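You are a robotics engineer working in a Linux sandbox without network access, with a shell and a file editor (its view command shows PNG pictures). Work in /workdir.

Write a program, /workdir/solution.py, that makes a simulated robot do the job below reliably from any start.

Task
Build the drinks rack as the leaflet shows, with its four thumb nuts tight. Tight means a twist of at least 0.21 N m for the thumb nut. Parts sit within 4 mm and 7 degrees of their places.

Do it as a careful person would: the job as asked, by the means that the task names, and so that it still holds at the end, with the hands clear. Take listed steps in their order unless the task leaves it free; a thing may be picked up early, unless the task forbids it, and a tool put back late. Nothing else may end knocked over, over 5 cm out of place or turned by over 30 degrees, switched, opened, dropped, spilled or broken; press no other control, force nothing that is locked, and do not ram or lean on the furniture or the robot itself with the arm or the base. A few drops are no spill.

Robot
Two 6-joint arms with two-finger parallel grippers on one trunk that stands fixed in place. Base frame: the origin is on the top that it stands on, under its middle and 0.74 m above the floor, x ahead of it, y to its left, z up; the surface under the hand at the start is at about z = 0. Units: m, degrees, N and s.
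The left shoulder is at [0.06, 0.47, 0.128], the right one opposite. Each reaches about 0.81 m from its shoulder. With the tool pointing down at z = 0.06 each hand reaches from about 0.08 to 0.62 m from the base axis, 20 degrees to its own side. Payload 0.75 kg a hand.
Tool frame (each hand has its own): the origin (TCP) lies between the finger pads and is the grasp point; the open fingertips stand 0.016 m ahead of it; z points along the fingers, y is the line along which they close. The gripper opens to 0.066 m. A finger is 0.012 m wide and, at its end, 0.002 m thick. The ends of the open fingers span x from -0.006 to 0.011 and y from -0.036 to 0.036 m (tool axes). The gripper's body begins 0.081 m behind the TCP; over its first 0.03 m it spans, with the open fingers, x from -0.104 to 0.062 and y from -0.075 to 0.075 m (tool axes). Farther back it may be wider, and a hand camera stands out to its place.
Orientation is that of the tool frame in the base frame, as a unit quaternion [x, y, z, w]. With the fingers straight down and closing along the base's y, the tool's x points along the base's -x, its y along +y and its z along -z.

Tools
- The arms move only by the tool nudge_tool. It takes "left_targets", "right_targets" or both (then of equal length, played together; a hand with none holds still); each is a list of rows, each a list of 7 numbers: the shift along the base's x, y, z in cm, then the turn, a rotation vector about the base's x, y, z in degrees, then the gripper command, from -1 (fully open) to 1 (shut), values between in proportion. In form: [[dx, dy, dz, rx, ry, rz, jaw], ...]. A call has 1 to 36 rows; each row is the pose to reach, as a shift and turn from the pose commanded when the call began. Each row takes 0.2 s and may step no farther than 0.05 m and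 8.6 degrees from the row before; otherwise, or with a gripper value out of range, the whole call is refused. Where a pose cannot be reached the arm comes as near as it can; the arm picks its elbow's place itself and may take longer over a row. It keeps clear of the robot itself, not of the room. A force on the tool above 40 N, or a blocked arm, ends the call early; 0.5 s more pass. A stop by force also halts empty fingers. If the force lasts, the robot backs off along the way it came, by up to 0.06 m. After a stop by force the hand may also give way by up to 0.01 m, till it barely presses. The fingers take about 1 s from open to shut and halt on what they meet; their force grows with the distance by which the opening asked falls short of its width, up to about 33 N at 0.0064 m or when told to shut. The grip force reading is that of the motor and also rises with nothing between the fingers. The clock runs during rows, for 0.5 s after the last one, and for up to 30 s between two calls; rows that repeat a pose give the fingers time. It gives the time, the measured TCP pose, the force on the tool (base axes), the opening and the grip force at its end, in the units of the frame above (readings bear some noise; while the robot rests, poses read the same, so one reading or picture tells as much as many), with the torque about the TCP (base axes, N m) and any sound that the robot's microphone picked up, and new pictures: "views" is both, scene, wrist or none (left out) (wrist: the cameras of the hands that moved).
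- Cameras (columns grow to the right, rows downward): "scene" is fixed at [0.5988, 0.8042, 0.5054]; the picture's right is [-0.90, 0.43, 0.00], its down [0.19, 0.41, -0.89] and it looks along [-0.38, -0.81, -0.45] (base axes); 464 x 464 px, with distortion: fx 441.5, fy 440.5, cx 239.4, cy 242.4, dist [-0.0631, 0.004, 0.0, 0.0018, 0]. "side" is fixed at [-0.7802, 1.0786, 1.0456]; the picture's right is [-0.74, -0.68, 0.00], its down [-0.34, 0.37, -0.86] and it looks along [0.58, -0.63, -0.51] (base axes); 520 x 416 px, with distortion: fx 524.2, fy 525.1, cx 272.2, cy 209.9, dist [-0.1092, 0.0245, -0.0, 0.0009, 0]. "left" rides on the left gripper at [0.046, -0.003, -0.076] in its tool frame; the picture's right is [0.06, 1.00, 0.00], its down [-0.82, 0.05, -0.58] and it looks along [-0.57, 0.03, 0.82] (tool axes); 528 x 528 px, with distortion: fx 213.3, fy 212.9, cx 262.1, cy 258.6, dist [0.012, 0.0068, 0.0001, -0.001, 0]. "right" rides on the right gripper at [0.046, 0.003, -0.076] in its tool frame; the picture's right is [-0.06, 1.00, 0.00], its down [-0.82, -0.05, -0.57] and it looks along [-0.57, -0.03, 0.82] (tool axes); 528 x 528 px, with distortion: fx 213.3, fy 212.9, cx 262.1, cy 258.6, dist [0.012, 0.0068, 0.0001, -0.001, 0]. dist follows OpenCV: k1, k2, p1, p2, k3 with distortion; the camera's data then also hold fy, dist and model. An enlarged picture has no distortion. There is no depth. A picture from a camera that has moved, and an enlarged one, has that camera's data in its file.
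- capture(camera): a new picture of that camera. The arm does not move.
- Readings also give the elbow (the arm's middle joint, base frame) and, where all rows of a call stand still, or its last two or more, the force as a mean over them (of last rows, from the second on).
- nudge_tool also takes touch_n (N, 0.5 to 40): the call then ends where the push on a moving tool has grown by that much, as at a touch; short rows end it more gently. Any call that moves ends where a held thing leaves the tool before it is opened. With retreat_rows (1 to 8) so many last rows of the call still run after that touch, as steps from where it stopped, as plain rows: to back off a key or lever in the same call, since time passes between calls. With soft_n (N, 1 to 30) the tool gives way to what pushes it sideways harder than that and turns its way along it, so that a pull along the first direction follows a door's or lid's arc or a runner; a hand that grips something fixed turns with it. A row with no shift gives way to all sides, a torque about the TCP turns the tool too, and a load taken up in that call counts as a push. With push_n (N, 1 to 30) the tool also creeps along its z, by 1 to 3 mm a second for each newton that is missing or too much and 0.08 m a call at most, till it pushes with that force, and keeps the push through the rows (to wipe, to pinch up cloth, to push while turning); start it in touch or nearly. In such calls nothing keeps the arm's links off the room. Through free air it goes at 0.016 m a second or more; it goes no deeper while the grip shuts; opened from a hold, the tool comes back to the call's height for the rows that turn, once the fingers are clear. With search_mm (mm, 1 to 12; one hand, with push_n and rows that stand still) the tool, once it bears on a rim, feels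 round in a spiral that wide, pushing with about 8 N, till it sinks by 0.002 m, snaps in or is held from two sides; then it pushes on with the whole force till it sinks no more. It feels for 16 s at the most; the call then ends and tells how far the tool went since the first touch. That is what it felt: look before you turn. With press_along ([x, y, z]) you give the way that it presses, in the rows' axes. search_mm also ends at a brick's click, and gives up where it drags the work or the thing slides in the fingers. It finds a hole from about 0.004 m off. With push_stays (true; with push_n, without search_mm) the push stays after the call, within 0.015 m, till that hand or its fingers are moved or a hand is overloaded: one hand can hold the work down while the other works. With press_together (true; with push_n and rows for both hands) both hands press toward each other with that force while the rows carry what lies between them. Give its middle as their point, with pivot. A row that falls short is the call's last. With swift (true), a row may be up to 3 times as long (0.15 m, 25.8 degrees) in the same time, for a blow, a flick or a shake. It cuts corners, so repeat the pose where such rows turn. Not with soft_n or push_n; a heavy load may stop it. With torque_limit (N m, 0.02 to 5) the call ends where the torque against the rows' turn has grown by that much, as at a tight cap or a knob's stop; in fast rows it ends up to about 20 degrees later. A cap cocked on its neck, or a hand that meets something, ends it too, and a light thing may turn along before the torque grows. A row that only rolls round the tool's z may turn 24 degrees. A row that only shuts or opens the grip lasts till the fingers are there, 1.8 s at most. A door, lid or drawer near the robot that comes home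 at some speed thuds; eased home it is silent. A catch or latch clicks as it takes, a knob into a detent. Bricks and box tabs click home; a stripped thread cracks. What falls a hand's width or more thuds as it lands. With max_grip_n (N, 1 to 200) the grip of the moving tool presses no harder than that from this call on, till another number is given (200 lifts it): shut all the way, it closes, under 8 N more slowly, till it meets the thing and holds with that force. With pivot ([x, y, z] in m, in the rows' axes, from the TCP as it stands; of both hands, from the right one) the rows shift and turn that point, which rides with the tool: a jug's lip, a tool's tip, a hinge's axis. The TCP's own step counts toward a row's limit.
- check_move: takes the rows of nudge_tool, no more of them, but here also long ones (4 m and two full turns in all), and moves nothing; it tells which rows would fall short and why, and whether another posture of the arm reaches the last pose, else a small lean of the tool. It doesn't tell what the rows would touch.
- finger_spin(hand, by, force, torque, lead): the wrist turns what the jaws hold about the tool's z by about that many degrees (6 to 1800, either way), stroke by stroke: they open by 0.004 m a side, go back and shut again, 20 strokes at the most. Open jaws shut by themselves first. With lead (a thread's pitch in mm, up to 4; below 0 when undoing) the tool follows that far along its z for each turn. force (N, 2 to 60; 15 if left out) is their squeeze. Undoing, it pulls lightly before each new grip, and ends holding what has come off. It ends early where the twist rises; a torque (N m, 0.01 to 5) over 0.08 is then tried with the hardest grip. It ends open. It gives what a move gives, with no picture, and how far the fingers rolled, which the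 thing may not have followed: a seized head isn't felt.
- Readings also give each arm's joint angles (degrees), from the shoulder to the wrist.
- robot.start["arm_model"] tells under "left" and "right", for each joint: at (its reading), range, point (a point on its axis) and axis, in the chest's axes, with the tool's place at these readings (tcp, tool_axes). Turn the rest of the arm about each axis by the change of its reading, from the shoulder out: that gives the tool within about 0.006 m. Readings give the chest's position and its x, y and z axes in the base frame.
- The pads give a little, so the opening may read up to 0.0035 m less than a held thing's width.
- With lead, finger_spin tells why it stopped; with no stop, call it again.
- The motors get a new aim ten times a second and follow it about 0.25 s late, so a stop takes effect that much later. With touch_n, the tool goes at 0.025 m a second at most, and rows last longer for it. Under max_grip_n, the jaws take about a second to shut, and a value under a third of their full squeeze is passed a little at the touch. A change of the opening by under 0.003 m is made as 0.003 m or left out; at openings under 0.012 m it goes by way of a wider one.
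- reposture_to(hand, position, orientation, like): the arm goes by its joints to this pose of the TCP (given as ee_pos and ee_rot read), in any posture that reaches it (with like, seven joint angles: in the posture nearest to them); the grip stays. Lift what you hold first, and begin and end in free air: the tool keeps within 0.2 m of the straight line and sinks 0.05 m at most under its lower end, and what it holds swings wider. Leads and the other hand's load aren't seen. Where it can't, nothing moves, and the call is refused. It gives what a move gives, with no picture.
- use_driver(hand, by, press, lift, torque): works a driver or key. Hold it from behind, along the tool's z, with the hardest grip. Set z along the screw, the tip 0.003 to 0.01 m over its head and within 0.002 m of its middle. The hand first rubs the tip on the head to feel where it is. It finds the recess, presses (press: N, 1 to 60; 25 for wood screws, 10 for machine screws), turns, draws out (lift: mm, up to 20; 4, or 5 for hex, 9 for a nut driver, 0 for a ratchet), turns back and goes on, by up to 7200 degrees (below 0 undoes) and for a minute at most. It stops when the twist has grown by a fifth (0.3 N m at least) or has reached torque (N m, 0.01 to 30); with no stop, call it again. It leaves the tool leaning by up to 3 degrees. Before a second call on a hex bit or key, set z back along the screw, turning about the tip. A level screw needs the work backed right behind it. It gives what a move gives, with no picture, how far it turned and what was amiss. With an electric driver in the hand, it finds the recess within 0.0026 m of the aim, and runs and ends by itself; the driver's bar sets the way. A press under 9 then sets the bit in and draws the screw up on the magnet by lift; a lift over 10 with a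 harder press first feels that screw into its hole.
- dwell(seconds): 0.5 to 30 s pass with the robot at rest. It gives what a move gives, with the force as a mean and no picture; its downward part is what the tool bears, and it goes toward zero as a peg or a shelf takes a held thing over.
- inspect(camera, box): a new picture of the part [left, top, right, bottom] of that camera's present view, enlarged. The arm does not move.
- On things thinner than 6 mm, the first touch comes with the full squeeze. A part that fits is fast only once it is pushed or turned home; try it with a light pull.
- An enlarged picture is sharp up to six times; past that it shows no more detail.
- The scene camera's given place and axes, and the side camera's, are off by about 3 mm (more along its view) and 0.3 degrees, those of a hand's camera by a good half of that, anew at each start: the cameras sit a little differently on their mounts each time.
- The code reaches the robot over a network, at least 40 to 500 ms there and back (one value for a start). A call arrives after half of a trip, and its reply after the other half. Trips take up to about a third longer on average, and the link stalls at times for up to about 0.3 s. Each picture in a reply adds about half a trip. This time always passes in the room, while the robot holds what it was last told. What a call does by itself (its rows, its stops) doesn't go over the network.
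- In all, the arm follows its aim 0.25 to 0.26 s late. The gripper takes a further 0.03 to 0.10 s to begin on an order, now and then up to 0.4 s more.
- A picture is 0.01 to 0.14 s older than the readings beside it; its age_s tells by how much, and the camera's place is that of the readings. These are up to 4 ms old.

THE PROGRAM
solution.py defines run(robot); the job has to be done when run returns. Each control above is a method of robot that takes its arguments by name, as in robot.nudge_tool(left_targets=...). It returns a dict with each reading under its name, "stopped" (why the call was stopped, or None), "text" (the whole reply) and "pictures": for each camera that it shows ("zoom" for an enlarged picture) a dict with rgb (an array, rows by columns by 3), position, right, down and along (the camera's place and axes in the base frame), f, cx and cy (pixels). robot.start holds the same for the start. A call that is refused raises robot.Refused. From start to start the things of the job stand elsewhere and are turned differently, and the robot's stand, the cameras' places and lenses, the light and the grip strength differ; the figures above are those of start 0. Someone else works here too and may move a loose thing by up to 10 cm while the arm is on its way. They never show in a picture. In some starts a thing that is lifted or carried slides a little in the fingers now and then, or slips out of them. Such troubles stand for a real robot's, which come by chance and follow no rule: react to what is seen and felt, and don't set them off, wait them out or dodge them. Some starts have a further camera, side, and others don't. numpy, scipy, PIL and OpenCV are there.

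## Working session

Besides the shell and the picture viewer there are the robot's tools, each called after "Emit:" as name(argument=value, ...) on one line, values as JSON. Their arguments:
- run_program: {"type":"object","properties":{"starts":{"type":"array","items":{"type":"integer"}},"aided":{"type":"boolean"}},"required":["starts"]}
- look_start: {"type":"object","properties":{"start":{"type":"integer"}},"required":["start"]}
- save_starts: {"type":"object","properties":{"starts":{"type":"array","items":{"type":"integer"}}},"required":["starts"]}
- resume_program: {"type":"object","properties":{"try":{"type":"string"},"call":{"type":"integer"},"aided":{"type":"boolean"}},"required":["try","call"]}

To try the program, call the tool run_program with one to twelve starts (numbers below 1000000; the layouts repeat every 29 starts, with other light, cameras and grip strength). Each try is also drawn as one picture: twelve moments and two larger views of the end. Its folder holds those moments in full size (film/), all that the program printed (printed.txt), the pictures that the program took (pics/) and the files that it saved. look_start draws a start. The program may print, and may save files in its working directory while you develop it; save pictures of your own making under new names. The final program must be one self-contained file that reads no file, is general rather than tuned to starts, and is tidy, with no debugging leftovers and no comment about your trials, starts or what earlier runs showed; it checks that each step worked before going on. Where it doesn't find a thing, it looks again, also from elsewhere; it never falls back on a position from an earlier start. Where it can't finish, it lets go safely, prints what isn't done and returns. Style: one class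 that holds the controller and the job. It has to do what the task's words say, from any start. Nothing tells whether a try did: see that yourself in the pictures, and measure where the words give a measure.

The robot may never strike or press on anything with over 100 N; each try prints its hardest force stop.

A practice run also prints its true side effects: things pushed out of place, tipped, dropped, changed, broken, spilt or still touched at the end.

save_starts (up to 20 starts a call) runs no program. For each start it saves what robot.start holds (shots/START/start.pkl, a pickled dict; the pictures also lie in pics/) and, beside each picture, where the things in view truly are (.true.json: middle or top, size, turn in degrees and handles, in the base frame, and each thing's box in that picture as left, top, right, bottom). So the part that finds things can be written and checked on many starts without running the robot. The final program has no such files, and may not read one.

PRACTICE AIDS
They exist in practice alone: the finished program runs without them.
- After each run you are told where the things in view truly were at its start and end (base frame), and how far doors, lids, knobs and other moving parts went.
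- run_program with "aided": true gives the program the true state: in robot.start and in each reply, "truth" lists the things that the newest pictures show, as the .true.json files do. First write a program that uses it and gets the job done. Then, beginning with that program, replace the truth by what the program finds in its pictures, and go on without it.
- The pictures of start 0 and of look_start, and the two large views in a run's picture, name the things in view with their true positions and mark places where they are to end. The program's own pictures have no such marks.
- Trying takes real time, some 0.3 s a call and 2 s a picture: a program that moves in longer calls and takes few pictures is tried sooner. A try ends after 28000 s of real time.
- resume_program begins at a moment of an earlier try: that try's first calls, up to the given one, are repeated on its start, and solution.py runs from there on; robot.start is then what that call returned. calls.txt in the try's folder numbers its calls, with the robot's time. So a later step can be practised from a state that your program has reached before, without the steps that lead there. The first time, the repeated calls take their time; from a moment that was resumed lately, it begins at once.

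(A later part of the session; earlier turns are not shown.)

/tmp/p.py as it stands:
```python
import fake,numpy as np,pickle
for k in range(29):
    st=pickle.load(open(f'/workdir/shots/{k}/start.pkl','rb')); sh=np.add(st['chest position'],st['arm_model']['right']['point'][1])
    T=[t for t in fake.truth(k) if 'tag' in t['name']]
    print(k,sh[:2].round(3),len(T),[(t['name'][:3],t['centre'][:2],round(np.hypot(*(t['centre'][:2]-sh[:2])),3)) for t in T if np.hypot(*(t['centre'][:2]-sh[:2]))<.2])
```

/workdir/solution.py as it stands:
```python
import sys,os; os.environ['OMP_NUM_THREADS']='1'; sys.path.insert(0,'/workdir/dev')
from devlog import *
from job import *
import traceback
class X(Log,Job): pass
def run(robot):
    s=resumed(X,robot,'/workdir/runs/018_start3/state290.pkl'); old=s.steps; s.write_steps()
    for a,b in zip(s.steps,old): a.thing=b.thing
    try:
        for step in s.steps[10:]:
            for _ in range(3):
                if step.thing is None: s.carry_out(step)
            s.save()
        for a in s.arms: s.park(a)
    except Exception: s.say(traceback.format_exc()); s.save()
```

View /workdir/tmp/t.png

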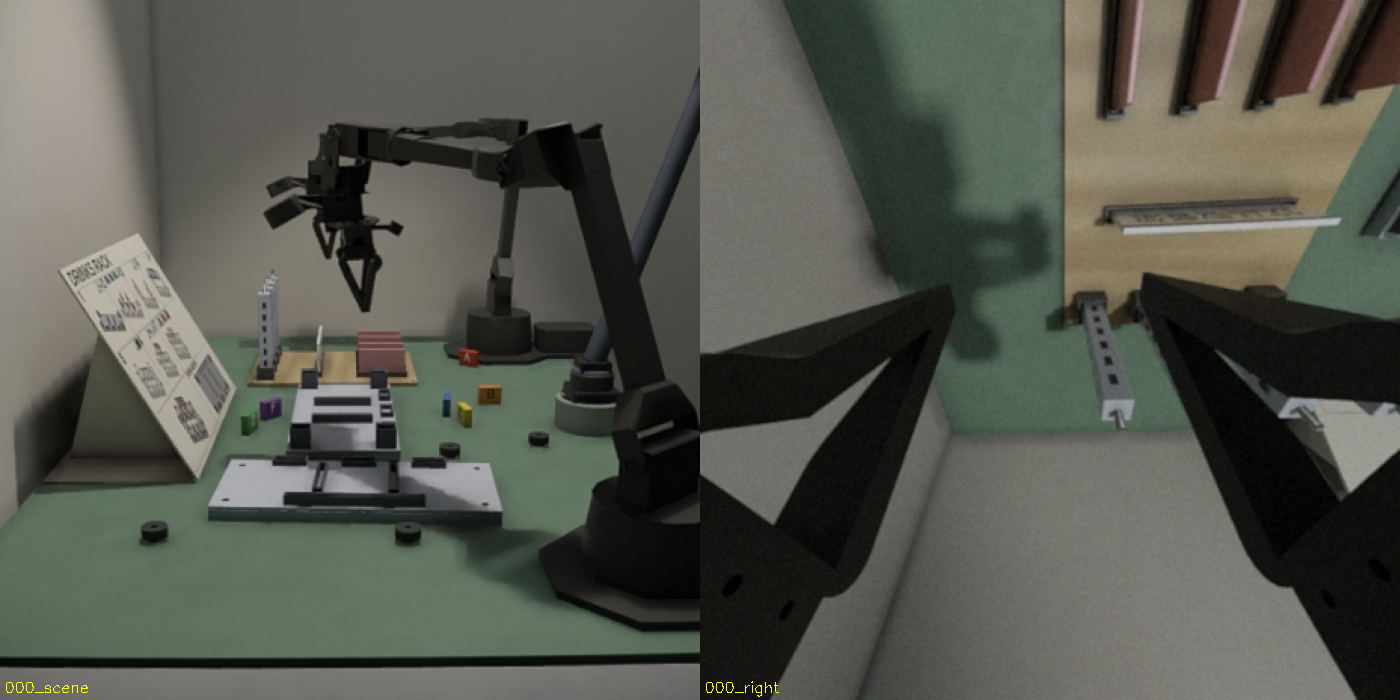

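```bash
cd /workdir/dev; cp /tmp/p.py p_.py; python3 p_.py; rm p_.py
```

```text
0 [ 0.06 -0.47] 6 []
1 [ 0.06 -0.47] 6 []
2 [ 0.06 -0.47] 6 []
3 [ 0.06 -0.47] 6 []
4 [ 0.06 -0.47] 6 []
5 [ 0.06 -0.47] 6 [('red', [0.13, -0.367], np.float64(0.125))]
6 [ 0.06 -0.47] 6 []
7 [ 0.06 -0.47] 6 [('pur', [0.119, -0.327], np.float64(0.155))]
8 [ 0.06 -0.47] 6 []
9 [ 0.06 -0.47] 6 [('pur', [0.113, -0.293], np.float64(0.185))]
10 [ 0.06 -0.47] 6 []
11 [ 0.06 -0.47] 6 []
12 [ 0.06 -0.47] 6 []
13 [ 0.06 -0.47] 6 [('yel', [0.191, -0.319], np.float64(0.2))]
14 [ 0.06 -0.47] 6 []
15 [ 0.06 -0.47] 6 [('ora', [0.084, -0.312], np.float64(0.16))]
16 [ 0.06 -0.47] 6 [('pur', [0.17, -0.348], np.float64(0.164))]
17 [ 0.06 -0.47] 6 [('red', [0.217, -0.377], np.float64(0.182))]
18 [ 0.06 -0.47] 6 [('blu', [0.198, -0.462], np.float64(0.138))]
19 [ 0.06 -0.47] 6 []
20 [ 0.06 -0.47] 6 []
21 [ 0.06 -0.47] 6 [('red', [0.218, -0.373], np.float64(0.186)), ('blu', [0.093, -0.284], np.float64(0.189))]
22 [ 0.06 -0.47] 6 [('blu', [0.016, -0.323], np.float64(0.153))]
23 [ 0.06 -0.47] 6 []
24 [ 0.06 -0.47] 6 []
25 [ 0.06 -0.47] 6 [('blu', [0.218, -0.512], np.float64(0.163))]
26 [ 0.06 -0.47] 6 []
27 [ 0.06 -0.47] 6 []
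28 [ 0.06 -0.47] 6 [('ora', [0.08, -0.328], np.float64(0.143))]
```

```bash
cd /workdir; python3 dev/build.py debug && python3 -c "import solution" && wc -l solution.py; OUT=/tmp/final.py python3 dev/build.py final; wc -l /tmp/final.py; python3 -m py_compile /tmp/final.py
```

```text
1690 solution.py
1585 /tmp/final.py
```

Emit:
run_program(starts=[0,1,2,4,6,8,9,10,11,12,13,14], aided=true)

```text
start 0: the program ran to its end; ended at 1423 s after 1087 calls; force stops 0; side effects: none; picture: runs/025_start0/film.png
truly, at the start (base frame, m): upper deck middle [0.365, 0.23, 0.015], turned 0.0 degrees; rack post middle [0.495, -0.303, 0.091], turned -90.0 degrees; bay divider middle [0.295, -0.312, 0.033], turned -90.0 degrees; rack post middle [0.495, -0.361, 0.091], turned -90.0 degrees; bay divider middle [0.295, -0.364, 0.033], turned -90.0 degrees; rack post middle [0.495, -0.419, 0.091], turned -90.0 degrees; bay divider middle [0.295, -0.416, 0.033], turned -90.0 degrees; rack post middle [0.495, -0.477, 0.091], turned -90.0 degrees; bay divider middle [0.295, -0.468, 0.033], turned -90.0 degrees; red bay tag middle [0.126, -0.125, 0.015], turned 159.0 degrees; orange bay tag middle [0.482, -0.112, 0.015], turned -145.0 degrees; yellow bay tag middle [0.227, -0.018, 0.015], turned 105.0 degrees; green bay tag middle [0.064, 0.087, 0.015], turned 23.0 degrees; blue bay tag middle [0.51, -0.172, 0.015], turned -69.0 degrees; purple bay tag middle [0.119, -0.259, 0.015], turned 146.0 degrees; drinks sign middle [0.405, -0.39, 0.038], turned -90.0 degrees
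truly, at the end (base frame, m): upper deck middle [0.36, -0.071, 0.178], turned -87.0 degrees; rack post middle [0.4, 0.078, 0.102], turned 102.0 degrees; bay divider middle [0.295, -0.312, 0.033], turned -90.0 degrees; rack post middle [0.304, -0.209, 0.101], turned -1.0 degrees; bay divider middle [0.295, -0.364, 0.033], turned -90.0 degrees; rack post middle [0.307, 0.082, 0.101], turned -1.0 degrees; bay divider middle [0.363, -0.108, 0.043], turned -91.0 degrees; rack post middle [0.419, -0.211, 0.101], turned -91.0 degrees; bay divider middle [0.364, -0.022, 0.043], turned -91.0 degrees; red bay tag middle [0.126, -0.125, 0.015], turned 159.0 degrees; orange bay tag middle [0.482, -0.112, 0.015], turned -145.0 degrees; yellow bay tag middle [0.227, -0.018, 0.015], turned 105.0 degrees; green bay tag middle [0.299, 0.022, 0.033], turned 89.0 degrees; blue bay tag middle [0.299, -0.064, 0.033], turned -90.0 degrees; purple bay tag middle [0.298, -0.151, 0.033], turned 89.0 degrees; drinks sign middle [0.405, -0.39, 0.038], turned -90.0 degrees
Trying again: a nut is not on its stud.
Trying again: the nut does not go in.
Trying again: the nut does not go in.
Trying again: the nut does not go in.
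Trying again: the nut does not go in.
Trying again: the nut does not go in.
Trying again: the nut does not go in.
Trying again: the nut does not go in.
Trying again: the nut does not go in.
Not done: nut on the deck, nut on the deck, nut on the deck, sign on the deck, divider on the deck, divider on the deck, red on the deck, orange on the deck, yellow on the deck.

start 1: the program ran to its end; ended at 1317 s after 831 calls; force stops 0; side effects: none; picture: runs/025_start1/film.png
truly, at the start (base frame, m): upper deck middle [0.354, 0.259, 0.015], turned -2.0 degrees; rack post middle [0.495, -0.253, 0.091], turned -90.0 degrees; bay divider middle [0.295, -0.262, 0.033], turned -90.0 degrees; rack post middle [0.495, -0.311, 0.091], turned -90.0 degrees; bay divider middle [0.295, -0.314, 0.033], turned -90.0 degrees; rack post middle [0.495, -0.369, 0.091], turned -90.0 degrees; bay divider middle [0.295, -0.366, 0.033], turned -90.0 degrees; rack post middle [0.495, -0.427, 0.091], turned -90.0 degrees; bay divider middle [0.295, -0.418, 0.033], turned -90.0 degrees; red bay tag middle [0.499, -0.127, 0.015], turned 140.0 degrees; orange bay tag middle [0.476, 0.129, 0.015], turned 36.0 degrees; yellow bay tag middle [0.213, -0.037, 0.015], turned -84.0 degrees; green bay tag middle [0.471, 0.075, 0.015], turned 52.0 degrees; blue bay tag middle [0.126, 0.002, 0.015], turned 57.0 degrees; purple bay tag middle [0.239, -0.12, 0.015], turned 140.0 degrees; drinks sign middle [0.405, -0.34, 0.038], turned -90.0 degrees
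truly, at the end (base frame, m): upper deck middle [0.385, -0.047, 0.169], turned -96.0 degrees; rack post middle [0.344, 0.102, 0.101], turned -6.0 degrees; bay divider middle [0.295, -0.262, 0.033], turned -90.0 degrees; rack post middle [0.454, 0.092, 0.101], turned 82.0 degrees; bay divider middle [0.295, -0.314, 0.033], turned -90.0 degrees; rack post middle [0.312, -0.185, 0.101], turned -6.0 degrees; bay divider middle [0.38, -0.092, 0.043], turned -96.0 degrees; rack post middle [0.424, -0.196, 0.101], turned -96.0 degrees; bay divider middle [0.389, -0.006, 0.043], turned -96.0 degrees; orange bay tag middle [0.482, 0.127, 0.015], turned 47.0 degrees; yellow bay tag middle [0.213, -0.037, 0.015], turned -84.0 degrees; green bay tag middle [0.329, 0.046, 0.033], turned 84.0 degrees; blue bay tag middle [0.32, -0.04, 0.033], turned 84.0 degrees; purple bay tag middle [0.311, -0.125, 0.033], turned 84.0 degrees; drinks sign middle [0.405, -0.34, 0.038], turned -90.0 degrees; thumb nut middle [0.454, 0.092, 0.18], turned -162.0 degrees
Trying again: a nut is not on its stud.
Trying again: a nut is not on its stud.
Trying again: a nut is not on its stud.
Trying again: a nut is not on its stud.
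Trying again: a nut is not on its stud.
Trying again: a nut is not on its stud.
Trying again: the nut does not go in.
Trying again: the nut does not go in.
Trying again: a nut is not on its stud.
Trying again: a nut is not on its stud.
Trying again: a nut is not on its stud.
Trying again: a nut is not on its stud.
Trying again: a nut is not on its stud.
Trying again: a nut is not on its stud.
Not done: nut on the deck, nut on the deck, nut on the deck, sign on the deck, divider on the deck, divider on the deck, red on the deck, orange on the deck, yellow on the deck.

start 2: the program ran to its end; ended at 903 s after 547 calls; force stops 0; side effects: none; picture: runs/025_start2/film.png
truly, at the start (base frame, m): upper deck middle [0.372, 0.294, 0.015], turned -2.0 degrees; rack post middle [0.495, -0.253, 0.091], turned -90.0 degrees; bay divider middle [0.295, -0.262, 0.033], turned -90.0 degrees; rack post middle [0.495, -0.311, 0.091], turned -90.0 degrees; bay divider middle [0.295, -0.314, 0.033], turned -90.0 degrees; rack post middle [0.495, -0.369, 0.091], turned -90.0 degrees; bay divider middle [0.295, -0.366, 0.033], turned -90.0 degrees; rack post middle [0.495, -0.427, 0.091], turned -90.0 degrees; bay divider middle [0.295, -0.418, 0.033], turned -90.0 degrees; red bay tag middle [0.181, -0.188, 0.015], turned 141.0 degrees; orange bay tag middle [0.121, -0.029, 0.015], turned 97.0 degrees; yellow bay tag middle [0.482, 0.014, 0.015], turned -10.0 degrees; green bay tag middle [0.088, 0.069, 0.015], turned -104.0 degrees; blue bay tag middle [0.324, -0.467, 0.015], turned -15.0 degrees; purple bay tag middle [0.477, -0.047, 0.015], turned -103.0 degrees; drinks sign middle [0.405, -0.34, 0.038], turned -90.0 degrees
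truly, at the end (base frame, m): upper deck middle [0.371, -0.021, 0.169], turned -94.0 degrees; rack post middle [0.438, 0.119, 0.101], turned -5.0 degrees; bay divider middle [0.295, -0.262, 0.033], turned -90.0 degrees; rack post middle [0.303, -0.16, 0.101], turned -5.0 degrees; bay divider middle [0.295, -0.314, 0.033], turned -90.0 degrees; rack post middle [0.326, 0.129, 0.101], turned -5.0 degrees; bay divider middle [0.37, -0.063, 0.043], turned -95.0 degrees; rack post middle [0.415, -0.169, 0.101], turned -95.0 degrees; bay divider middle [0.376, 0.022, 0.043], turned -95.0 degrees; red bay tag middle [0.181, -0.188, 0.015], turned 141.0 degrees; orange bay tag middle [0.121, -0.029, 0.015], turned 97.0 degrees; yellow bay tag middle [0.482, 0.014, 0.015], turned -10.0 degrees; green bay tag middle [0.315, 0.07, 0.033], turned -95.0 degrees; blue bay tag middle [0.308, -0.016, 0.033], turned 87.0 degrees; purple bay tag middle [0.301, -0.102, 0.033], turned -94.0 degrees; drinks sign middle [0.405, -0.34, 0.038], turned -90.0 degrees
Trying again: the deck is not where it was.
Trying again: a nut is not on its stud.
Trying again: a nut is not on its stud.
Trying again: a nut is not on its stud.
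Trying again: a nut is not on its stud.
Trying again: a nut is not on its stud.
Trying again: a nut is not on its stud.
Trying again: a nut is not on its stud.
Trying again: a nut is not on its stud.
Not done: nut on the deck, nut on the deck, nut on the deck, nut on the deck, sign on the deck, divider on the deck, divider on the deck, red on the deck, orange on the deck, yellow on the deck.

start 4: the program ran to its end; ended at 717 s after 499 calls; force stops 0; side effects: none; picture: runs/025_start4/film.png
truly, at the start (base frame, m): upper deck middle [0.353, 0.272, 0.015], turned -4.0 degrees; rack post middle [0.495, -0.253, 0.091], turned -90.0 degrees; bay divider middle [0.295, -0.262, 0.033], turned -90.0 degrees; rack post middle [0.495, -0.311, 0.091], turned -90.0 degrees; bay divider middle [0.295, -0.314, 0.033], turned -90.0 degrees; rack post middle [0.495, -0.369, 0.091], turned -90.0 degrees; bay divider middle [0.295, -0.366, 0.033], turned -90.0 degrees; rack post middle [0.495, -0.427, 0.091], turned -90.0 degrees; bay divider middle [0.295, -0.418, 0.033], turned -90.0 degrees; red bay tag middle [0.133, -0.203, 0.015], turned -81.0 degrees; orange bay tag middle [0.22, -0.144, 0.015], turned 162.0 degrees; yellow bay tag middle [0.179, -0.031, 0.015], turned 132.0 degrees; green bay tag middle [0.289, 0.4, 0.015], turned -67.0 degrees; blue bay tag middle [0.479, -0.178, 0.015], turned -22.0 degrees; purple bay tag middle [0.243, 0.006, 0.015], turned 82.0 degrees; drinks sign middle [0.405, -0.34, 0.038], turned -90.0 degrees
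truly, at the end (base frame, m): upper deck middle [0.372, -0.02, 0.169], turned -95.0 degrees; rack post middle [0.329, 0.13, 0.101], turned -5.0 degrees; bay divider middle [0.295, -0.262, 0.033], turned -90.0 degrees; rack post middle [0.441, 0.12, 0.101], turned 85.0 degrees; bay divider middle [0.295, -0.314, 0.033], turned -90.0 degrees; rack post middle [0.304, -0.159, 0.101], turned -5.0 degrees; bay divider middle [0.371, -0.063, 0.043], turned -95.0 degrees; rack post middle [0.415, -0.169, 0.101], turned -95.0 degrees; bay divider middle [0.378, 0.023, 0.043], turned -95.0 degrees; red bay tag middle [0.133, -0.203, 0.015], turned -81.0 degrees; orange bay tag middle [0.22, -0.144, 0.015], turned 162.0 degrees; yellow bay tag middle [0.179, -0.031, 0.015], turned 132.0 degrees; green bay tag middle [0.317, 0.071, 0.033], turned -95.0 degrees; blue bay tag middle [0.31, -0.014, 0.033], turned 85.0 degrees; purple bay tag middle [0.302, -0.099, 0.033], turned 85.0 degrees; drinks sign middle [0.405, -0.34, 0.038], turned -90.0 degrees
Trying again: the nut slipped out of the fingers.
Trying again: a nut is not on its stud.
Trying again: a nut is not on its stud.
Trying again: a nut is not on its stud.
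Trying again: a nut is not on its stud.
Trying again: a nut is not on its stud.
Trying again: a nut is not on its stud.
Trying again: a nut is not on its stud.
Not done: nut on the deck, nut on the deck, nut on the deck, nut on the deck, sign on the deck, divider on the deck, divider on the deck, red on the deck, orange on the deck, yellow on the deck.

start 6: the program ran to its end; ended at 1158 s after 627 calls; force stops 0; side effects: none; picture: runs/025_start6/film.png
truly, at the start (base frame, m): upper deck middle [0.394, 0.258, 0.015], turned 5.0 degrees; rack post middle [0.445, -0.303, 0.091], turned -90.0 degrees; bay divider middle [0.245, -0.312, 0.033], turned -90.0 degrees; rack post middle [0.445, -0.361, 0.091], turned -90.0 degrees; bay divider middle [0.245, -0.364, 0.033], turned -90.0 degrees; rack post middle [0.445, -0.419, 0.091], turned -90.0 degrees; bay divider middle [0.245, -0.416, 0.033], turned -90.0 degrees; rack post middle [0.445, -0.477, 0.091], turned -90.0 degrees; bay divider middle [0.245, -0.468, 0.033], turned -90.0 degrees; red bay tag middle [0.174, 0.041, 0.015], turned -33.0 degrees; orange bay tag middle [0.023, -0.262, 0.015], turned -31.0 degrees; yellow bay tag middle [0.055, 0.353, 0.015], turned -31.0 degrees; green bay tag middle [0.124, -0.106, 0.015], turned 133.0 degrees; blue bay tag middle [0.182, -0.232, 0.015], turned -138.0 degrees; purple bay tag middle [0.201, -0.08, 0.015], turned 58.0 degrees; drinks sign middle [0.355, -0.39, 0.038], turned -90.0 degrees
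truly, at the end (base frame, m): upper deck middle [0.341, -0.054, 0.179], turned -91.0 degrees; rack post middle [0.398, 0.085, 0.102], turned -4.0 degrees; bay divider middle [0.245, -0.312, 0.033], turned -90.0 degrees; rack post middle [0.267, -0.201, 0.101], turned -3.0 degrees; bay divider middle [0.245, -0.364, 0.033], turned -90.0 degrees; rack post middle [0.377, -0.208, 0.101], turned -93.0 degrees; bay divider middle [0.33, -0.103, 0.043], turned -93.0 degrees; rack post middle [0.286, 0.09, 0.101], turned -3.0 degrees; bay divider middle [0.336, -0.017, 0.043], turned -93.0 degrees; red bay tag middle [0.174, 0.041, 0.015], turned -33.0 degrees; orange bay tag middle [0.023, -0.262, 0.015], turned -31.0 degrees; yellow bay tag middle [0.055, 0.353, 0.015], turned -31.0 degrees; green bay tag middle [0.273, 0.029, 0.033], turned 87.0 degrees; blue bay tag middle [0.268, -0.056, 0.033], turned -93.0 degrees; purple bay tag middle [0.263, -0.142, 0.033], turned 87.0 degrees; drinks sign middle [0.355, -0.39, 0.038], turned -90.0 degrees
Trying again: the deck slipped out of the fingers.
Trying again: the deck is not where it was.
Trying again: a nut does not get tight.
Trying again: a nut is not on its stud.
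Trying again: a nut is not on its stud.
Trying again: a nut is not on its stud.
Trying again: a nut is not on its stud.
Trying again: a nut is not on its stud.
Trying again: a nut is not on its stud.
Trying again: a nut is not on its stud.
Not done: nut on the deck, nut on the deck, nut on the deck, nut on the deck, sign on the deck, divider on the deck, divider on the deck, red on the deck, orange on the deck, yellow on the deck.

start 8: the program ran to its end; ended at 904 s after 570 calls; force stops 0; side effects: none; picture: runs/025_start8/film.png
truly, at the start (base frame, m): upper deck middle [0.37, 0.292, 0.015], turned 1.0 degrees; rack post middle [0.495, -0.253, 0.091], turned -90.0 degrees; bay divider middle [0.295, -0.262, 0.033], turned -90.0 degrees; rack post middle [0.495, -0.311, 0.091], turned -90.0 degrees; bay divider middle [0.295, -0.314, 0.033], turned -90.0 degrees; rack post middle [0.495, -0.369, 0.091], turned -90.0 degrees; bay divider middle [0.295, -0.366, 0.033], turned -90.0 degrees; rack post middle [0.495, -0.427, 0.091], turned -90.0 degrees; bay divider middle [0.295, -0.418, 0.033], turned -90.0 degrees; red bay tag middle [0.132, -0.097, 0.015], turned 118.0 degrees; orange bay tag middle [0.171, -0.043, 0.015], turned -118.0 degrees; yellow bay tag middle [0.234, 0.104, 0.015], turned -52.0 degrees; green bay tag middle [0.201, 0.434, 0.015], turned 31.0 degrees; blue bay tag middle [0.223, -0.124, 0.015], turned 162.0 degrees; purple bay tag middle [0.233, -0.038, 0.015], turned 121.0 degrees; drinks sign middle [0.405, -0.34, 0.038], turned -90.0 degrees
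truly, at the end (base frame, m): upper deck middle [0.387, -0.022, 0.169], turned -100.0 degrees; rack post middle [0.468, 0.111, 0.101], turned -11.0 degrees; bay divider middle [0.295, -0.262, 0.033], turned -90.0 degrees; rack post middle [0.358, 0.131, 0.101], turned -11.0 degrees; bay divider middle [0.295, -0.314, 0.033], turned -90.0 degrees; rack post middle [0.304, -0.153, 0.101], turned -11.0 degrees; bay divider middle [0.381, -0.063, 0.043], turned -101.0 degrees; rack post middle [0.415, -0.174, 0.101], turned -101.0 degrees; bay divider middle [0.396, 0.021, 0.043], turned -101.0 degrees; red bay tag middle [0.132, -0.097, 0.015], turned 118.0 degrees; orange bay tag middle [0.171, -0.043, 0.015], turned -118.0 degrees; yellow bay tag middle [0.234, 0.104, 0.015], turned -52.0 degrees; green bay tag middle [0.34, 0.075, 0.033], turned -101.0 degrees; blue bay tag middle [0.324, -0.01, 0.033], turned -101.0 degrees; purple bay tag middle [0.308, -0.094, 0.033], turned 80.0 degrees; drinks sign middle [0.405, -0.34, 0.038], turned -90.0 degrees
Trying again: the deck is not where it was.
Trying again: a nut is not on its stud.
Trying again: a nut is not on its stud.
Trying again: a nut is not on its stud.
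Trying again: a nut is not on its stud.
Trying again: a nut is not on its stud.
Trying again: a nut is not on its stud.
Trying again: a nut is not on its stud.
Trying again: a nut is not on its stud.
Not done: nut on the deck, nut on the deck, nut on the deck, nut on the deck, sign on the deck, divider on the deck, divider on the deck, red on the deck, orange on the deck, yellow on the deck.

start 9: the program ran to its end; ended at 1685 s after 873 calls; force stops 0; side effects: none; picture: runs/025_start9/film.png
truly, at the start (base frame, m): upper deck middle [0.365, 0.28, 0.015], turned 0.0 degrees; rack post middle [0.495, -0.253, 0.091], turned -90.0 degrees; bay divider middle [0.295, -0.262, 0.033], turned -90.0 degrees; rack post middle [0.495, -0.311, 0.091], turned -90.0 degrees; bay divider middle [0.295, -0.314, 0.033], turned -90.0 degrees; rack post middle [0.495, -0.369, 0.091], turned -90.0 degrees; bay divider middle [0.295, -0.366, 0.033], turned -90.0 degrees; rack post middle [0.495, -0.427, 0.091], turned -90.0 degrees; bay divider middle [0.295, -0.418, 0.033], turned -90.0 degrees; red bay tag middle [0.143, -0.034, 0.015], turned -9.0 degrees; orange bay tag middle [0.482, 0.064, 0.015], turned -86.0 degrees; yellow bay tag middle [0.244, 0.066, 0.015], turned -88.0 degrees; green bay tag middle [0.371, 0.5, 0.015], turned -166.0 degrees; blue bay tag middle [0.505, -0.076, 0.015], turned 164.0 degrees; purple bay tag middle [0.113, -0.293, 0.015], turned 117.0 degrees; drinks sign middle [0.405, -0.34, 0.038], turned -90.0 degrees
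truly, at the end (base frame, m): upper deck middle [0.499, 0.022, 0.039], turned -91.0 degrees; rack post middle [0.3, 0.129, 0.101], turned 1.0 degrees; bay divider middle [0.295, -0.262, 0.033], turned -90.0 degrees; rack post middle [0.412, 0.131, 0.101], turned 91.0 degrees; bay divider middle [0.295, -0.314, 0.033], turned -90.0 degrees; rack post middle [0.304, -0.16, 0.101], turned 0.0 degrees; bay divider middle [0.361, -0.058, 0.043], turned -89.0 degrees; rack post middle [0.416, -0.159, 0.101], turned -89.0 degrees; bay divider middle [0.359, 0.029, 0.043], turned -89.0 degrees; red bay tag middle [0.143, -0.034, 0.015], turned -9.0 degrees; orange bay tag middle [0.556, 0.062, 0.015], turned -90.0 degrees; yellow bay tag middle [0.244, 0.066, 0.015], turned -88.0 degrees; green bay tag middle [0.294, 0.07, 0.033], turned 91.0 degrees; blue bay tag middle [0.295, -0.016, 0.033], turned -89.0 degrees; purple bay tag middle [0.297, -0.102, 0.033], turned 91.0 degrees; drinks sign middle [0.405, -0.34, 0.038], turned -90.0 degrees
Trying again: the deck slipped out of the fingers.
Trying again: not found: deck.
Trying again: not found: deck.
Trying again: not found: deck.
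Trying again: not found: deck.
Trying again: not found: deck.
Trying again: not found: deck.
Trying again: not found: deck.
Not done: deck on the base, nut on the deck, nut on the deck, nut on the deck, nut on the deck, sign on the deck, divider on the deck, divider on the deck, red on the deck, orange on the deck, yellow on the deck.

start 10: the program ran to its end; ended at 1576 s after 953 calls; force stops 0; side effects: none; picture: runs/025_start10/film.png
truly, at the start (base frame, m): upper deck middle [0.407, 0.307, 0.015], turned -3.0 degrees; rack post middle [0.495, -0.253, 0.091], turned -90.0 degrees; bay divider middle [0.295, -0.262, 0.033], turned -90.0 degrees; rack post middle [0.495, -0.311, 0.091], turned -90.0 degrees; bay divider middle [0.295, -0.314, 0.033], turned -90.0 degrees; rack post middle [0.495, -0.369, 0.091], turned -90.0 degrees; bay divider middle [0.295, -0.366, 0.033], turned -90.0 degrees; rack post middle [0.495, -0.427, 0.091], turned -90.0 degrees; bay divider middle [0.295, -0.418, 0.033], turned -90.0 degrees; red bay tag middle [0.042, 0.147, 0.015], turned -38.0 degrees; orange bay tag middle [0.147, -0.269, 0.015], turned 58.0 degrees; yellow bay tag middle [0.477, 0.149, 0.015], turned -104.0 degrees; green bay tag middle [0.16, 0.094, 0.015], turned 83.0 degrees; blue bay tag middle [0.112, -0.062, 0.015], turned -41.0 degrees; purple bay tag middle [0.194, -0.223, 0.015], turned 161.0 degrees; drinks sign middle [0.405, -0.34, 0.038], turned -90.0 degrees
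truly, at the end (base frame, m): upper deck middle [0.359, -0.014, 0.169], turned -90.0 degrees; rack post middle [0.416, 0.13, 0.101], turned 0.0 degrees; bay divider middle [0.295, -0.262, 0.033], turned -90.0 degrees; rack post middle [0.304, -0.16, 0.101], turned 0.0 degrees; bay divider middle [0.295, -0.314, 0.033], turned -90.0 degrees; rack post middle [0.304, 0.13, 0.101], turned 0.0 degrees; bay divider middle [0.362, -0.057, 0.049], turned -90.0 degrees; rack post middle [0.416, -0.16, 0.101], turned -90.0 degrees; bay divider middle [0.362, 0.028, 0.043], turned -90.0 degrees; red bay tag middle [0.042, 0.147, 0.015], turned -38.0 degrees; orange bay tag middle [0.147, -0.269, 0.015], turned 58.0 degrees; yellow bay tag middle [0.477, 0.149, 0.015], turned -104.0 degrees; green bay tag middle [0.297, 0.072, 0.033], turned 90.0 degrees; blue bay tag middle [0.297, -0.014, 0.033], turned -90.0 degrees; purple bay tag middle [0.297, -0.101, 0.033], turned -90.0 degrees; drinks sign middle [0.405, -0.34, 0.038], turned -90.0 degrees
Trying again: the nut does not go in.
Trying again: the nut does not go in.
Trying again: the nut does not sit in its place.
Trying again: not found: nut.
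Trying again: not found: nut.
Trying again: not found: nut.
Trying again: not found: nut.
Trying again: not found: nut.
Not done: nut on the deck, nut on the deck, nut on the deck, nut on the deck, sign on the deck, divider on the deck, divider on the deck, red on the deck, orange on the deck, yellow on the deck.

start 11: the program ran to its end; ended at 150 s after 88 calls; force stops 0; side effects: none; picture: runs/025_start11/film.png
truly, at the start (base frame, m): upper deck middle [0.314, 0.234, 0.015], turned 1.0 degrees; rack post middle [0.445, -0.303, 0.091], turned -90.0 degrees; bay divider middle [0.245, -0.312, 0.033], turned -90.0 degrees; rack post middle [0.445, -0.361, 0.091], turned -90.0 degrees; bay divider middle [0.245, -0.364, 0.033], turned -90.0 degrees; rack post middle [0.445, -0.419, 0.091], turned -90.0 degrees; bay divider middle [0.245, -0.416, 0.033], turned -90.0 degrees; rack post middle [0.445, -0.477, 0.091], turned -90.0 degrees; bay divider middle [0.245, -0.468, 0.033], turned -90.0 degrees; red bay tag middle [0.184, -0.026, 0.015], turned 22.0 degrees; orange bay tag middle [0.444, 0.123, 0.015], turned 0.0 degrees; yellow bay tag middle [0.19, 0.078, 0.015], turned 81.0 degrees; green bay tag middle [0.182, -0.169, 0.015], turned 104.0 degrees; blue bay tag middle [0.007, -0.09, 0.015], turned 58.0 degrees; purple bay tag middle [0.102, -0.269, 0.015], turned -107.0 degrees; drinks sign middle [0.355, -0.39, 0.038], turned -90.0 degrees
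truly, at the end (base frame, m): upper deck middle [0.314, 0.234, 0.015], turned 1.0 degrees; rack post middle [0.445, -0.303, 0.091], turned -90.0 degrees; bay divider middle [0.245, -0.312, 0.033], turned -90.0 degrees; rack post middle [0.445, -0.361, 0.091], turned -90.0 degrees; bay divider middle [0.245, -0.364, 0.033], turned -90.0 degrees; rack post middle [0.445, -0.419, 0.091], turned -90.0 degrees; bay divider middle [0.245, -0.416, 0.033], turned -90.0 degrees; rack post middle [0.445, -0.477, 0.091], turned -90.0 degrees; bay divider middle [0.245, -0.468, 0.033], turned -90.0 degrees; red bay tag middle [0.184, -0.026, 0.015], turned 22.0 degrees; orange bay tag middle [0.444, 0.123, 0.015], turned 0.0 degrees; yellow bay tag middle [0.19, 0.078, 0.015], turned 81.0 degrees; green bay tag middle [0.247, 0.021, 0.033], turned 90.0 degrees; blue bay tag middle [0.007, -0.09, 0.015], turned 58.0 degrees; purple bay tag middle [0.102, -0.269, 0.015], turned -107.0 degrees; drinks sign middle [0.355, -0.39, 0.038], turned -90.0 degrees
Trying again: the blue is out of reach.
Trying again: the blue is out of reach.
Trying again: the blue is out of reach.
Trying again: the blue is out of reach.
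Trying again: the blue is out of reach.
Trying again: the blue is out of reach.
Trying again: the blue is out of reach.
Trying again: the blue is out of reach.
Not done: blue on the base, purple on the base, divider on the base, divider on the base, post on the base, post on the base, post on the base, post on the base, deck on the base, nut on the deck, nut on the deck, nut on the deck, nut on the deck, sign on the deck, divider on the deck, divider on the deck, red on the deck, orange on the deck, yellow on the deck.

start 12: the program ran to its end; ended at 828 s after 644 calls; force stops 0; side effects: none; picture: runs/025_start12/film.png
truly, at the start (base frame, m): upper deck middle [0.405, 0.312, 0.015], turned 10.0 degrees; rack post middle [0.495, -0.253, 0.091], turned -90.0 degrees; bay divider middle [0.295, -0.262, 0.033], turned -90.0 degrees; rack post middle [0.495, -0.311, 0.091], turned -90.0 degrees; bay divider middle [0.295, -0.314, 0.033], turned -90.0 degrees; rack post middle [0.495, -0.369, 0.091], turned -90.0 degrees; bay divider middle [0.295, -0.366, 0.033], turned -90.0 degrees; rack post middle [0.495, -0.427, 0.091], turned -90.0 degrees; bay divider middle [0.295, -0.418, 0.033], turned -90.0 degrees; red bay tag middle [0.134, -0.17, 0.015], turned -29.0 degrees; orange bay tag middle [0.083, -0.266, 0.015], turned -31.0 degrees; yellow bay tag middle [0.192, -0.117, 0.015], turned -161.0 degrees; green bay tag middle [0.191, 0.067, 0.015], turned -177.0 degrees; blue bay tag middle [0.157, -0.255, 0.015], turned -98.0 degrees; purple bay tag middle [0.199, 0.108, 0.015], turned 75.0 degrees; drinks sign middle [0.405, -0.34, 0.038], turned -90.0 degrees
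truly, at the end (base frame, m): upper deck middle [0.382, -0.024, 0.169], turned -99.0 degrees; rack post middle [0.304, -0.157, 0.101], turned -9.0 degrees; bay divider middle [0.295, -0.262, 0.033], turned -90.0 degrees; rack post middle [0.46, 0.11, 0.101], turned 81.0 degrees; bay divider middle [0.295, -0.314, 0.033], turned -90.0 degrees; rack post middle [0.349, 0.129, 0.101], turned -9.0 degrees; bay divider middle [0.378, -0.066, 0.043], turned -99.0 degrees; rack post middle [0.414, -0.175, 0.101], turned -99.0 degrees; bay divider middle [0.39, 0.019, 0.043], turned -99.0 degrees; red bay tag middle [0.134, -0.17, 0.015], turned -29.0 degrees; orange bay tag middle [0.083, -0.266, 0.015], turned -31.0 degrees; yellow bay tag middle [0.192, -0.117, 0.015], turned -161.0 degrees; green bay tag middle [0.333, 0.071, 0.033], turned 81.0 degrees; blue bay tag middle [0.319, -0.013, 0.033], turned -99.0 degrees; purple bay tag middle [0.306, -0.098, 0.033], turned 81.0 degrees; drinks sign middle [0.405, -0.34, 0.038], turned -90.0 degrees
Trying again: the nut does not go in.
Trying again: the nut does not go in.
Trying again: a nut is not on its stud.
Trying again: a nut is not on its stud.
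Trying again: a nut is not on its stud.
Trying again: a nut is not on its stud.
Trying again: a nut is not on its stud.
Trying again: a nut is not on its stud.
Not done: nut on the deck, nut on the deck, nut on the deck, nut on the deck, sign on the deck, divider on the deck, divider on the deck, red on the deck, orange on the deck, yellow on the deck.

start 13: the program ran to its end; ended at 1740 s after 1000 calls; force stops 0; side effects: none; picture: runs/025_start13/film.png
truly, at the start (base frame, m): upper deck middle [0.365, 0.28, 0.015], turned 0.0 degrees; rack post middle [0.495, -0.253, 0.091], turned -90.0 degrees; bay divider middle [0.295, -0.262, 0.033], turned -90.0 degrees; rack post middle [0.495, -0.311, 0.091], turned -90.0 degrees; bay divider middle [0.295, -0.314, 0.033], turned -90.0 degrees; rack post middle [0.495, -0.369, 0.091], turned -90.0 degrees; bay divider middle [0.295, -0.366, 0.033], turned -90.0 degrees; rack post middle [0.495, -0.427, 0.091], turned -90.0 degrees; bay divider middle [0.295, -0.418, 0.033], turned -90.0 degrees; red bay tag middle [0.146, 0.105, 0.015], turned 108.0 degrees; orange bay tag middle [0.154, 0.004, 0.015], turned 2.0 degrees; yellow bay tag middle [0.191, -0.319, 0.015], turned 177.0 degrees; green bay tag middle [0.24, 0.055, 0.015], turned 12.0 degrees; blue bay tag middle [0.493, -0.176, 0.015], turned -45.0 degrees; purple bay tag middle [0.189, -0.111, 0.015], turned 37.0 degrees; drinks sign middle [0.405, -0.34, 0.038], turned -90.0 degrees
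truly, at the end (base frame, m): upper deck middle [0.361, -0.059, 0.172], turned -87.0 degrees; rack post middle [0.298, 0.083, 0.102], turned 3.0 degrees; bay divider middle [0.295, -0.262, 0.033], turned -90.0 degrees; rack post middle [0.41, 0.087, 0.101], turned 92.0 degrees; bay divider middle [0.295, -0.314, 0.033], turned -90.0 degrees; rack post middle [0.311, -0.207, 0.106], turned 2.0 degrees; bay divider middle [0.364, -0.106, 0.046], turned -88.0 degrees; rack post middle [0.423, -0.203, 0.106], turned -88.0 degrees; bay divider middle [0.361, -0.015, 0.045], turned -88.0 degrees; red bay tag middle [0.146, 0.105, 0.015], turned 108.0 degrees; orange bay tag middle [0.154, 0.004, 0.015], turned 2.0 degrees; yellow bay tag middle [0.191, -0.319, 0.015], turned 177.0 degrees; green bay tag middle [0.294, 0.022, 0.034], turned -88.0 degrees; blue bay tag middle [0.298, -0.064, 0.035], turned 92.0 degrees; purple bay tag middle [0.301, -0.15, 0.037], turned 92.0 degrees; drinks sign middle [0.405, -0.34, 0.038], turned -90.0 degrees
Trying again: a nut is not on its stud.
Trying again: a nut is not on its stud.
Trying again: a nut is not on its stud.
Trying again: a nut is not on its stud.
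Trying again: a nut is not on its stud.
Trying again: a nut is not on its stud.
Trying again: a nut is not on its stud.
Trying again: a nut is not on its stud.
Trying again: a nut is not on its stud.
Trying again: a nut is not on its stud.
Trying again: a nut is not on its stud.
Trying again: a nut is not on its stud.
Trying again: a nut is not on its stud.
Not done: nut on the deck, nut on the deck, sign on the deck, divider on the deck, divider on the deck, red on the deck, orange on the deck, yellow on the deck.

start 14: the program ran to its end; ended at 653 s after 495 calls; force stops 0; side effects: none; picture: runs/025_start14/film.png
truly, at the start (base frame, m): upper deck middle [0.36, 0.289, 0.015], turned -1.0 degrees; rack post middle [0.495, -0.253, 0.091], turned -90.0 degrees; bay divider middle [0.295, -0.262, 0.033], turned -90.0 degrees; rack post middle [0.495, -0.311, 0.091], turned -90.0 degrees; bay divider middle [0.295, -0.314, 0.033], turned -90.0 degrees; rack post middle [0.495, -0.369, 0.091], turned -90.0 degrees; bay divider middle [0.295, -0.366, 0.033], turned -90.0 degrees; rack post middle [0.495, -0.427, 0.091], turned -90.0 degrees; bay divider middle [0.295, -0.418, 0.033], turned -90.0 degrees; red bay tag middle [0.502, -0.068, 0.015], turned 110.0 degrees; orange bay tag middle [0.494, -0.138, 0.015], turned -176.0 degrees; yellow bay tag middle [0.239, -0.111, 0.015], turned -100.0 degrees; green bay tag middle [0.233, 0.064, 0.015], turned -121.0 degrees; blue bay tag middle [0.161, -0.163, 0.015], turned -7.0 degrees; purple bay tag middle [0.23, -0.171, 0.015], turned 28.0 degrees; drinks sign middle [0.405, -0.34, 0.038], turned -90.0 degrees
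truly, at the end (base frame, m): upper deck middle [0.383, -0.026, 0.169], turned -99.0 degrees; rack post middle [0.462, 0.109, 0.101], turned -10.0 degrees; bay divider middle [0.295, -0.262, 0.033], turned -90.0 degrees; rack post middle [0.304, -0.159, 0.101], turned -9.0 degrees; bay divider middle [0.295, -0.314, 0.033], turned -90.0 degrees; rack post middle [0.352, 0.128, 0.101], turned -10.0 degrees; bay divider middle [0.378, -0.067, 0.043], turned -100.0 degrees; rack post middle [0.414, -0.177, 0.101], turned -100.0 degrees; bay divider middle [0.392, 0.017, 0.043], turned -100.0 degrees; red bay tag middle [0.502, -0.068, 0.015], turned 110.0 degrees; orange bay tag middle [0.494, -0.138, 0.015], turned -176.0 degrees; yellow bay tag middle [0.239, -0.111, 0.015], turned -100.0 degrees; green bay tag middle [0.335, 0.07, 0.033], turned -100.0 degrees; blue bay tag middle [0.321, -0.014, 0.033], turned 80.0 degrees; purple bay tag middle [0.307, -0.099, 0.033], turned 80.0 degrees; drinks sign middle [0.405, -0.34, 0.038], turned -90.0 degrees
Trying again: a nut is not on its stud.
Trying again: a nut is not on its stud.
Trying again: a nut is not on its stud.
Trying again: a nut is not on its stud.
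Trying again: a nut is not on its stud.
Trying again: a nut is not on its stud.
Trying again: a nut is not on its stud.
Trying again: a nut is not on its stud.
Not done: nut on the deck, nut on the deck, nut on the deck, nut on the deck, sign on the deck, divider on the deck, divider on the deck, red on the deck, orange on the deck, yellow on the deck.
```

```bash
cd /workdir; for k in 14 2 4 8; do echo "== $k"; sed -n '/PLAN nut/,$p' runs/025_start$k/out.txt | grep -E "PLAN|SCREW|roll|REPLY|TROUBLE|placed|short|seated" | cut -c1-150 | head -24; done
```

```text
== 14
 519.9 #408 PLAN nut left tilt 0 0.028 0.0 False [570.87 395.54   0.03] [422.89 130.43 178.01]
 557.2 #431   seated [ 0.3  -0.82 -0.21 -0.07 -0.1   0.07] [0.6, -1.7, -0.3]
 557.2 #433   short [ 0.69  0.36 -0.09 -0.84 -0.52  0.07]
 561.9 #437   placed [-1.05  0.67 -2.23  0.02 -0.11  0.16]
 571.0 #444   SCREW height 5.27 miss [ 0.6  -0.53  0.84 -0.16 -0.26 -0.05] 0.0262
 573.0 #445   REPLY left stopped in row 7 (left hand): the torque grew by the amount asked; the commanded pose is now the measured one []
 574.5 #446     roll 49.3 [-1.93 -0.1   0.85] 0.0262 [0.02, -0.02, -0.08]
 581.4 #452   SCREW height 4.73 miss [-1.1   0.67  0.17  0.18 -0.35  0.03] 0.0262
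 590.4 #453     roll 65.0 [-0.75  0.56  0.01] 0.0262 [-0.15, 0.0, 0.13]
 597.9 #459   SCREW height 4.26 miss [-0.44  0.12 -0.63 -0.42  0.27  0.04] 0.0262
 605.8 #461     roll 289.0 [ 2.36  1.46 -1.27] 0.0262 [0.03, -0.06, 0.04]
 611.9 #465 TROUBLE a nut is not on its stud
 617.2 #470 TROUBLE a nut is not on its stud
 618.3 #472 TROUBLE a nut is not on its stud
 619.4 #474 TROUBLE a nut is not on its stud
 625.3 #478   SCREW height 2.77 miss [ 0.78  1.17 -1.72  0.17  0.42  0.09] 0.0262
 632.1 #480     roll 289.1 [ 1.81  2.15 -1.87] 0.0262 [0.15, 0.01, 0.12]
 638.2 #484 TROUBLE a nut is not on its stud
 643.9 #489 TROUBLE a nut is not on its stud
 645.0 #491 TROUBLE a nut is not on its stud
 646.1 #493 TROUBLE a nut is not on its stud
== 2
 662.1 #415 PLAN nut left tilt 0 0.028 0.0 False [312.38 489.3    0.  ] [419.69 135.11 177.51]
 712.7 #445   seated [ 0.29 -0.08 -2.74  0.26  0.12  0.12] [6.1, -6.6, 1.8]
 712.7 #447   short [-0.44 -0.5  -2.23 -0.6  -0.37  0.21]
 718.8 #451   placed [-0.12 -0.26 -2.01  0.04 -0.3  -0.27]
 729.4 #457   SCREW height 3.6 miss [-0.5   0.41 -1.28  0.18  0.25 -0.17] 0.0266
 731.4 #458   REPLY left stopped in row 6 (left hand): the torque grew by the amount asked; the commanded pose is now the measured one []
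 733.2 #459     roll 35.3 [-2.22  0.97 -0.95] 0.0266 [0.01, 0.06, -0.11]
 742.8 #466   SCREW height 4.4 miss [ 1.05 -0.63 -1.66 -0.08 -0.43  0.03] 0.0263
 750.6 #467     roll 65.4 [ 0.48  0.27 -1.73] 0.0263 [-0.18, -0.04, 0.12]
 759.8 #473   SCREW height 4.45 miss [-0.59  2.41 -0.68 -0.16  1.04  0.24] 0.0263
 767.0 #475     roll 289.6 [ 1.07  5.11 -1.25] 0.0263 [0.01, -0.11, 0.08]
 778.5 #482   SCREW height 3.78 miss [-1.8   0.91 -0.51  0.25  0.5  -0.  ] 0.027
 780.1 #483   REPLY left stopped in row 4 (left hand): the torque grew by the amount asked; the commanded pose is now the measured one []
 781.9 #484     roll 5.0 [-1.58  1.48 -0.59] 0.027 [-0.02, 0.0, -0.07]
 790.2 #489   SCREW height 3.47 miss [ 0.07  0.48 -1.13  0.65 -0.24  0.02] 0.0263
 800.0 #490     roll 65.0 [ 0.92  0.2  -1.2 ] 0.0263 [-0.14, 0.1, 0.09]
 811.4 #498   SCREW height 3.12 miss [-0.79  0.57 -0.62  0.05 -0.03 -0.02] 0.0263
 813.6 #499   REPLY left stopped in row 7 (left hand): the torque grew by the amount asked; the commanded pose is now the measured one []
 815.4 #500     roll 43.1 [-2.78  0.96 -0.61] 0.0263 [0.06, 0.09, -0.02]
 825.2 #507   SCREW height 3.05 miss [-0.39 -0.98 -1.29  0.37 -0.36  0.15] 0.0266
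 835.8 #508     roll 64.7 [ 0.6  -0.53 -1.49] 0.0266 [-0.01, 0.21, 0.08]
 845.1 #514   SCREW height 2.85 miss [ 1.08 -0.64 -0.28 -0.81  0.79  0.39] 0.0266
 852.7 #516     roll 289.1 [ 2.11  1.32 -1.26] 0.0266 [0.09, 0.02, 0.06]
 863.1 #522   SCREW height 2.27 miss [ 0.19 -0.25 -0.3  -0.45  0.5   0.21] 0.0266
== 4
 519.5 #365 PLAN nut left tilt 0 0.028 0.0 False [473.55 414.38   0.  ] [412.04 131.02 177.65]
 545.3 #383   REPLY left stopped in row 6 (left hand): the held thing left the tool; the commanded pose is now the measured one []
 547.0 #384 TROUBLE the nut slipped out of the fingers
 554.2 #391 PLAN nut left tilt 0 0.028 0.0 False [97.94 80.25 -0.11] [411.69 131.38 177.68]
 587.7 #412   seated [ 0.28  0.31  3.85 -0.39 -0.35 -0.09] [-1.9, 1.3, 11.7]
 587.7 #414   short [ 0.89  0.54  4.08 -0.47 -0.62 -0.32]
 599.5 #426   seated [-0.83  0.01 -1.9  -0.09  0.1   0.05] [1.3, -2.6, -2.0]
 599.5 #428   short [ 0.25 -0.8  -1.71 -0.75 -0.75 -0.21]
 604.9 #432   placed [-0.21 -1.35 -1.14 -0.49 -0.68  0.29]
 612.3 #436   SCREW height 4.26 miss [-0.34  1.23  0.62  0.22  0.15  0.26] 0.0266
 619.2 #438     roll 289.6 [2.8  4.03 2.81] 0.0266 [0.03, 0.09, 0.05]
 628.8 #444   SCREW height 4.77 miss [ 1.23 -0.07  0.34  0.08 -0.03 -0.12] 0.0266
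 631.5 #445   REPLY left stopped in row 9 (left hand): the torque grew by the amount asked; the commanded pose is now the measured one []
 633.2 #446     roll 62.3 [-2.41  1.2   0.34] 0.0266 [-0.01, 0.06, -0.06]
 640.6 #452   SCREW height 4.79 miss [ 0.63 -1.29  2.31 -0.29 -0.28  0.25] 0.0266
 649.0 #453     roll 65.2 [-0.14 -0.63  2.18] 0.0266 [-0.12, -0.06, 0.05]
 658.7 #461   SCREW height 4.65 miss [ 0.63  0.77 -1.65  0.01  0.05  0.11] 0.0266
 660.2 #462   REPLY left stopped in row 4 (left hand): the torque grew by the amount asked; the commanded pose is now the measured one []
 661.8 #463     roll 12.6 [-0.15  1.33 -1.06] 0.0266 [0.05, 0.11, -0.08]
 669.7 #469   SCREW height 4.57 miss [-0.31  0.05  1.09  0.3  -0.09  0.63] 0.0269
 677.3 #470     roll 64.9 [-0.79 -0.45  1.09] 0.0269 [-0.11, -0.07, 0.08]
 685.7 #476   SCREW height 4.34 miss [-1.37  1.35 -0.59  0.04  0.45  0.38] 0.0266
 692.6 #478     roll 288.8 [ 1.83  2.78 -1.08] 0.0266 [0.21, -0.06, 0.06]
 698.9 #482 TROUBLE a nut is not on its stud
== 8
 597.7 #401 PLAN nut left tilt 0 0.028 0.1 False [442.71 513.33  -0.05] [424.62 127.69 177.91]
 636.4 #426   seated [ 0.47  0.13 -2.44  0.38  0.3   0.06] [-1.8, 3.4, 7.1]
 636.4 #428   short [ 0.97 -0.22 -2.11  0.39  0.22 -0.03]
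 641.9 #432   placed [ 0.32  0.22 -1.11  0.45  0.04 -0.  ]
 651.2 #438   SCREW height 4.78 miss [ 0.52  0.12  1.63 -0.02  0.07 -0.08] 0.0269
 656.1 #439   REPLY left stopped in row 15 (left hand): the torque grew by the amount asked; the commanded pose is now the measured one []
 657.8 #440     roll 150.2 [-3.16  6.68  1.35] 0.0269 [0.01, -0.06, 0.01]
 665.3 #446   SCREW height 4.39 miss [0.01 0.71 0.03 0.26 0.16 0.17] 0.0267
 672.8 #447     roll 65.4 [ 0.51  1.96 -0.48] 0.0267 [0.02, 0.17, 0.1]
 682.1 #454   SCREW height 4.06 miss [-0.89  0.41  0.09 -0.53 -0.21  0.17] 0.0267
 685.0 #455   REPLY left stopped in row 7 (left hand): the torque grew by the amount asked; the commanded pose is now the measured one []
 686.7 #456     roll 50.8 [-3.91  1.59  0.19] 0.0267 [0.01, -0.03, -0.05]
 694.6 #462   SCREW height 4.48 miss [-1.52  0.25  1.57  0.21 -0.04  0.17] 0.0268
 705.3 #463     roll 65.1 [-0.34  2.4   1.58] 0.0268 [-0.1, 0.03, 0.07]
 713.8 #469   SCREW height 4.2 miss [-0.18  1.45  0.27  0.06  0.27 -0.16] 0.0269
 721.6 #471     roll 289.1 [2.35 4.69 0.32] 0.0269 [-0.05, -0.14, 0.08]
 731.6 #477   SCREW height 3.15 miss [-0.29  1.19  0.49  0.2   0.27 -0.14] 0.0263
 740.2 #479     roll 288.7 [2.58 4.64 0.41] 0.0263 [-0.02, -0.12, 0.1]
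 749.8 #485   SCREW height 2.34 miss [ 0.84  1.27 -1.27  0.12  0.19  0.35] 0.0267
 756.8 #487     roll 289.0 [ 2.82  3.89 -1.11] 0.0267 [-0.13, -0.08, 0.07]
 766.5 #493   SCREW height 1.74 miss [-0.58  1.36 -0.94  0.36  0.29 -0.05] 0.0267
 769.4 #494   REPLY left stopped in row 10 (left hand): the torque grew by the amount asked; the commanded pose is now the measured one []
 771.1 #495     roll 73.7 [-4.29  3.04 -0.97] 0.0267 [0.13, 0.16, -0.07]
 778.6 #501   SCREW height 1.68 miss [-0.42  1.07 -0.58  0.51  0.26  0.05] 0.0263
```

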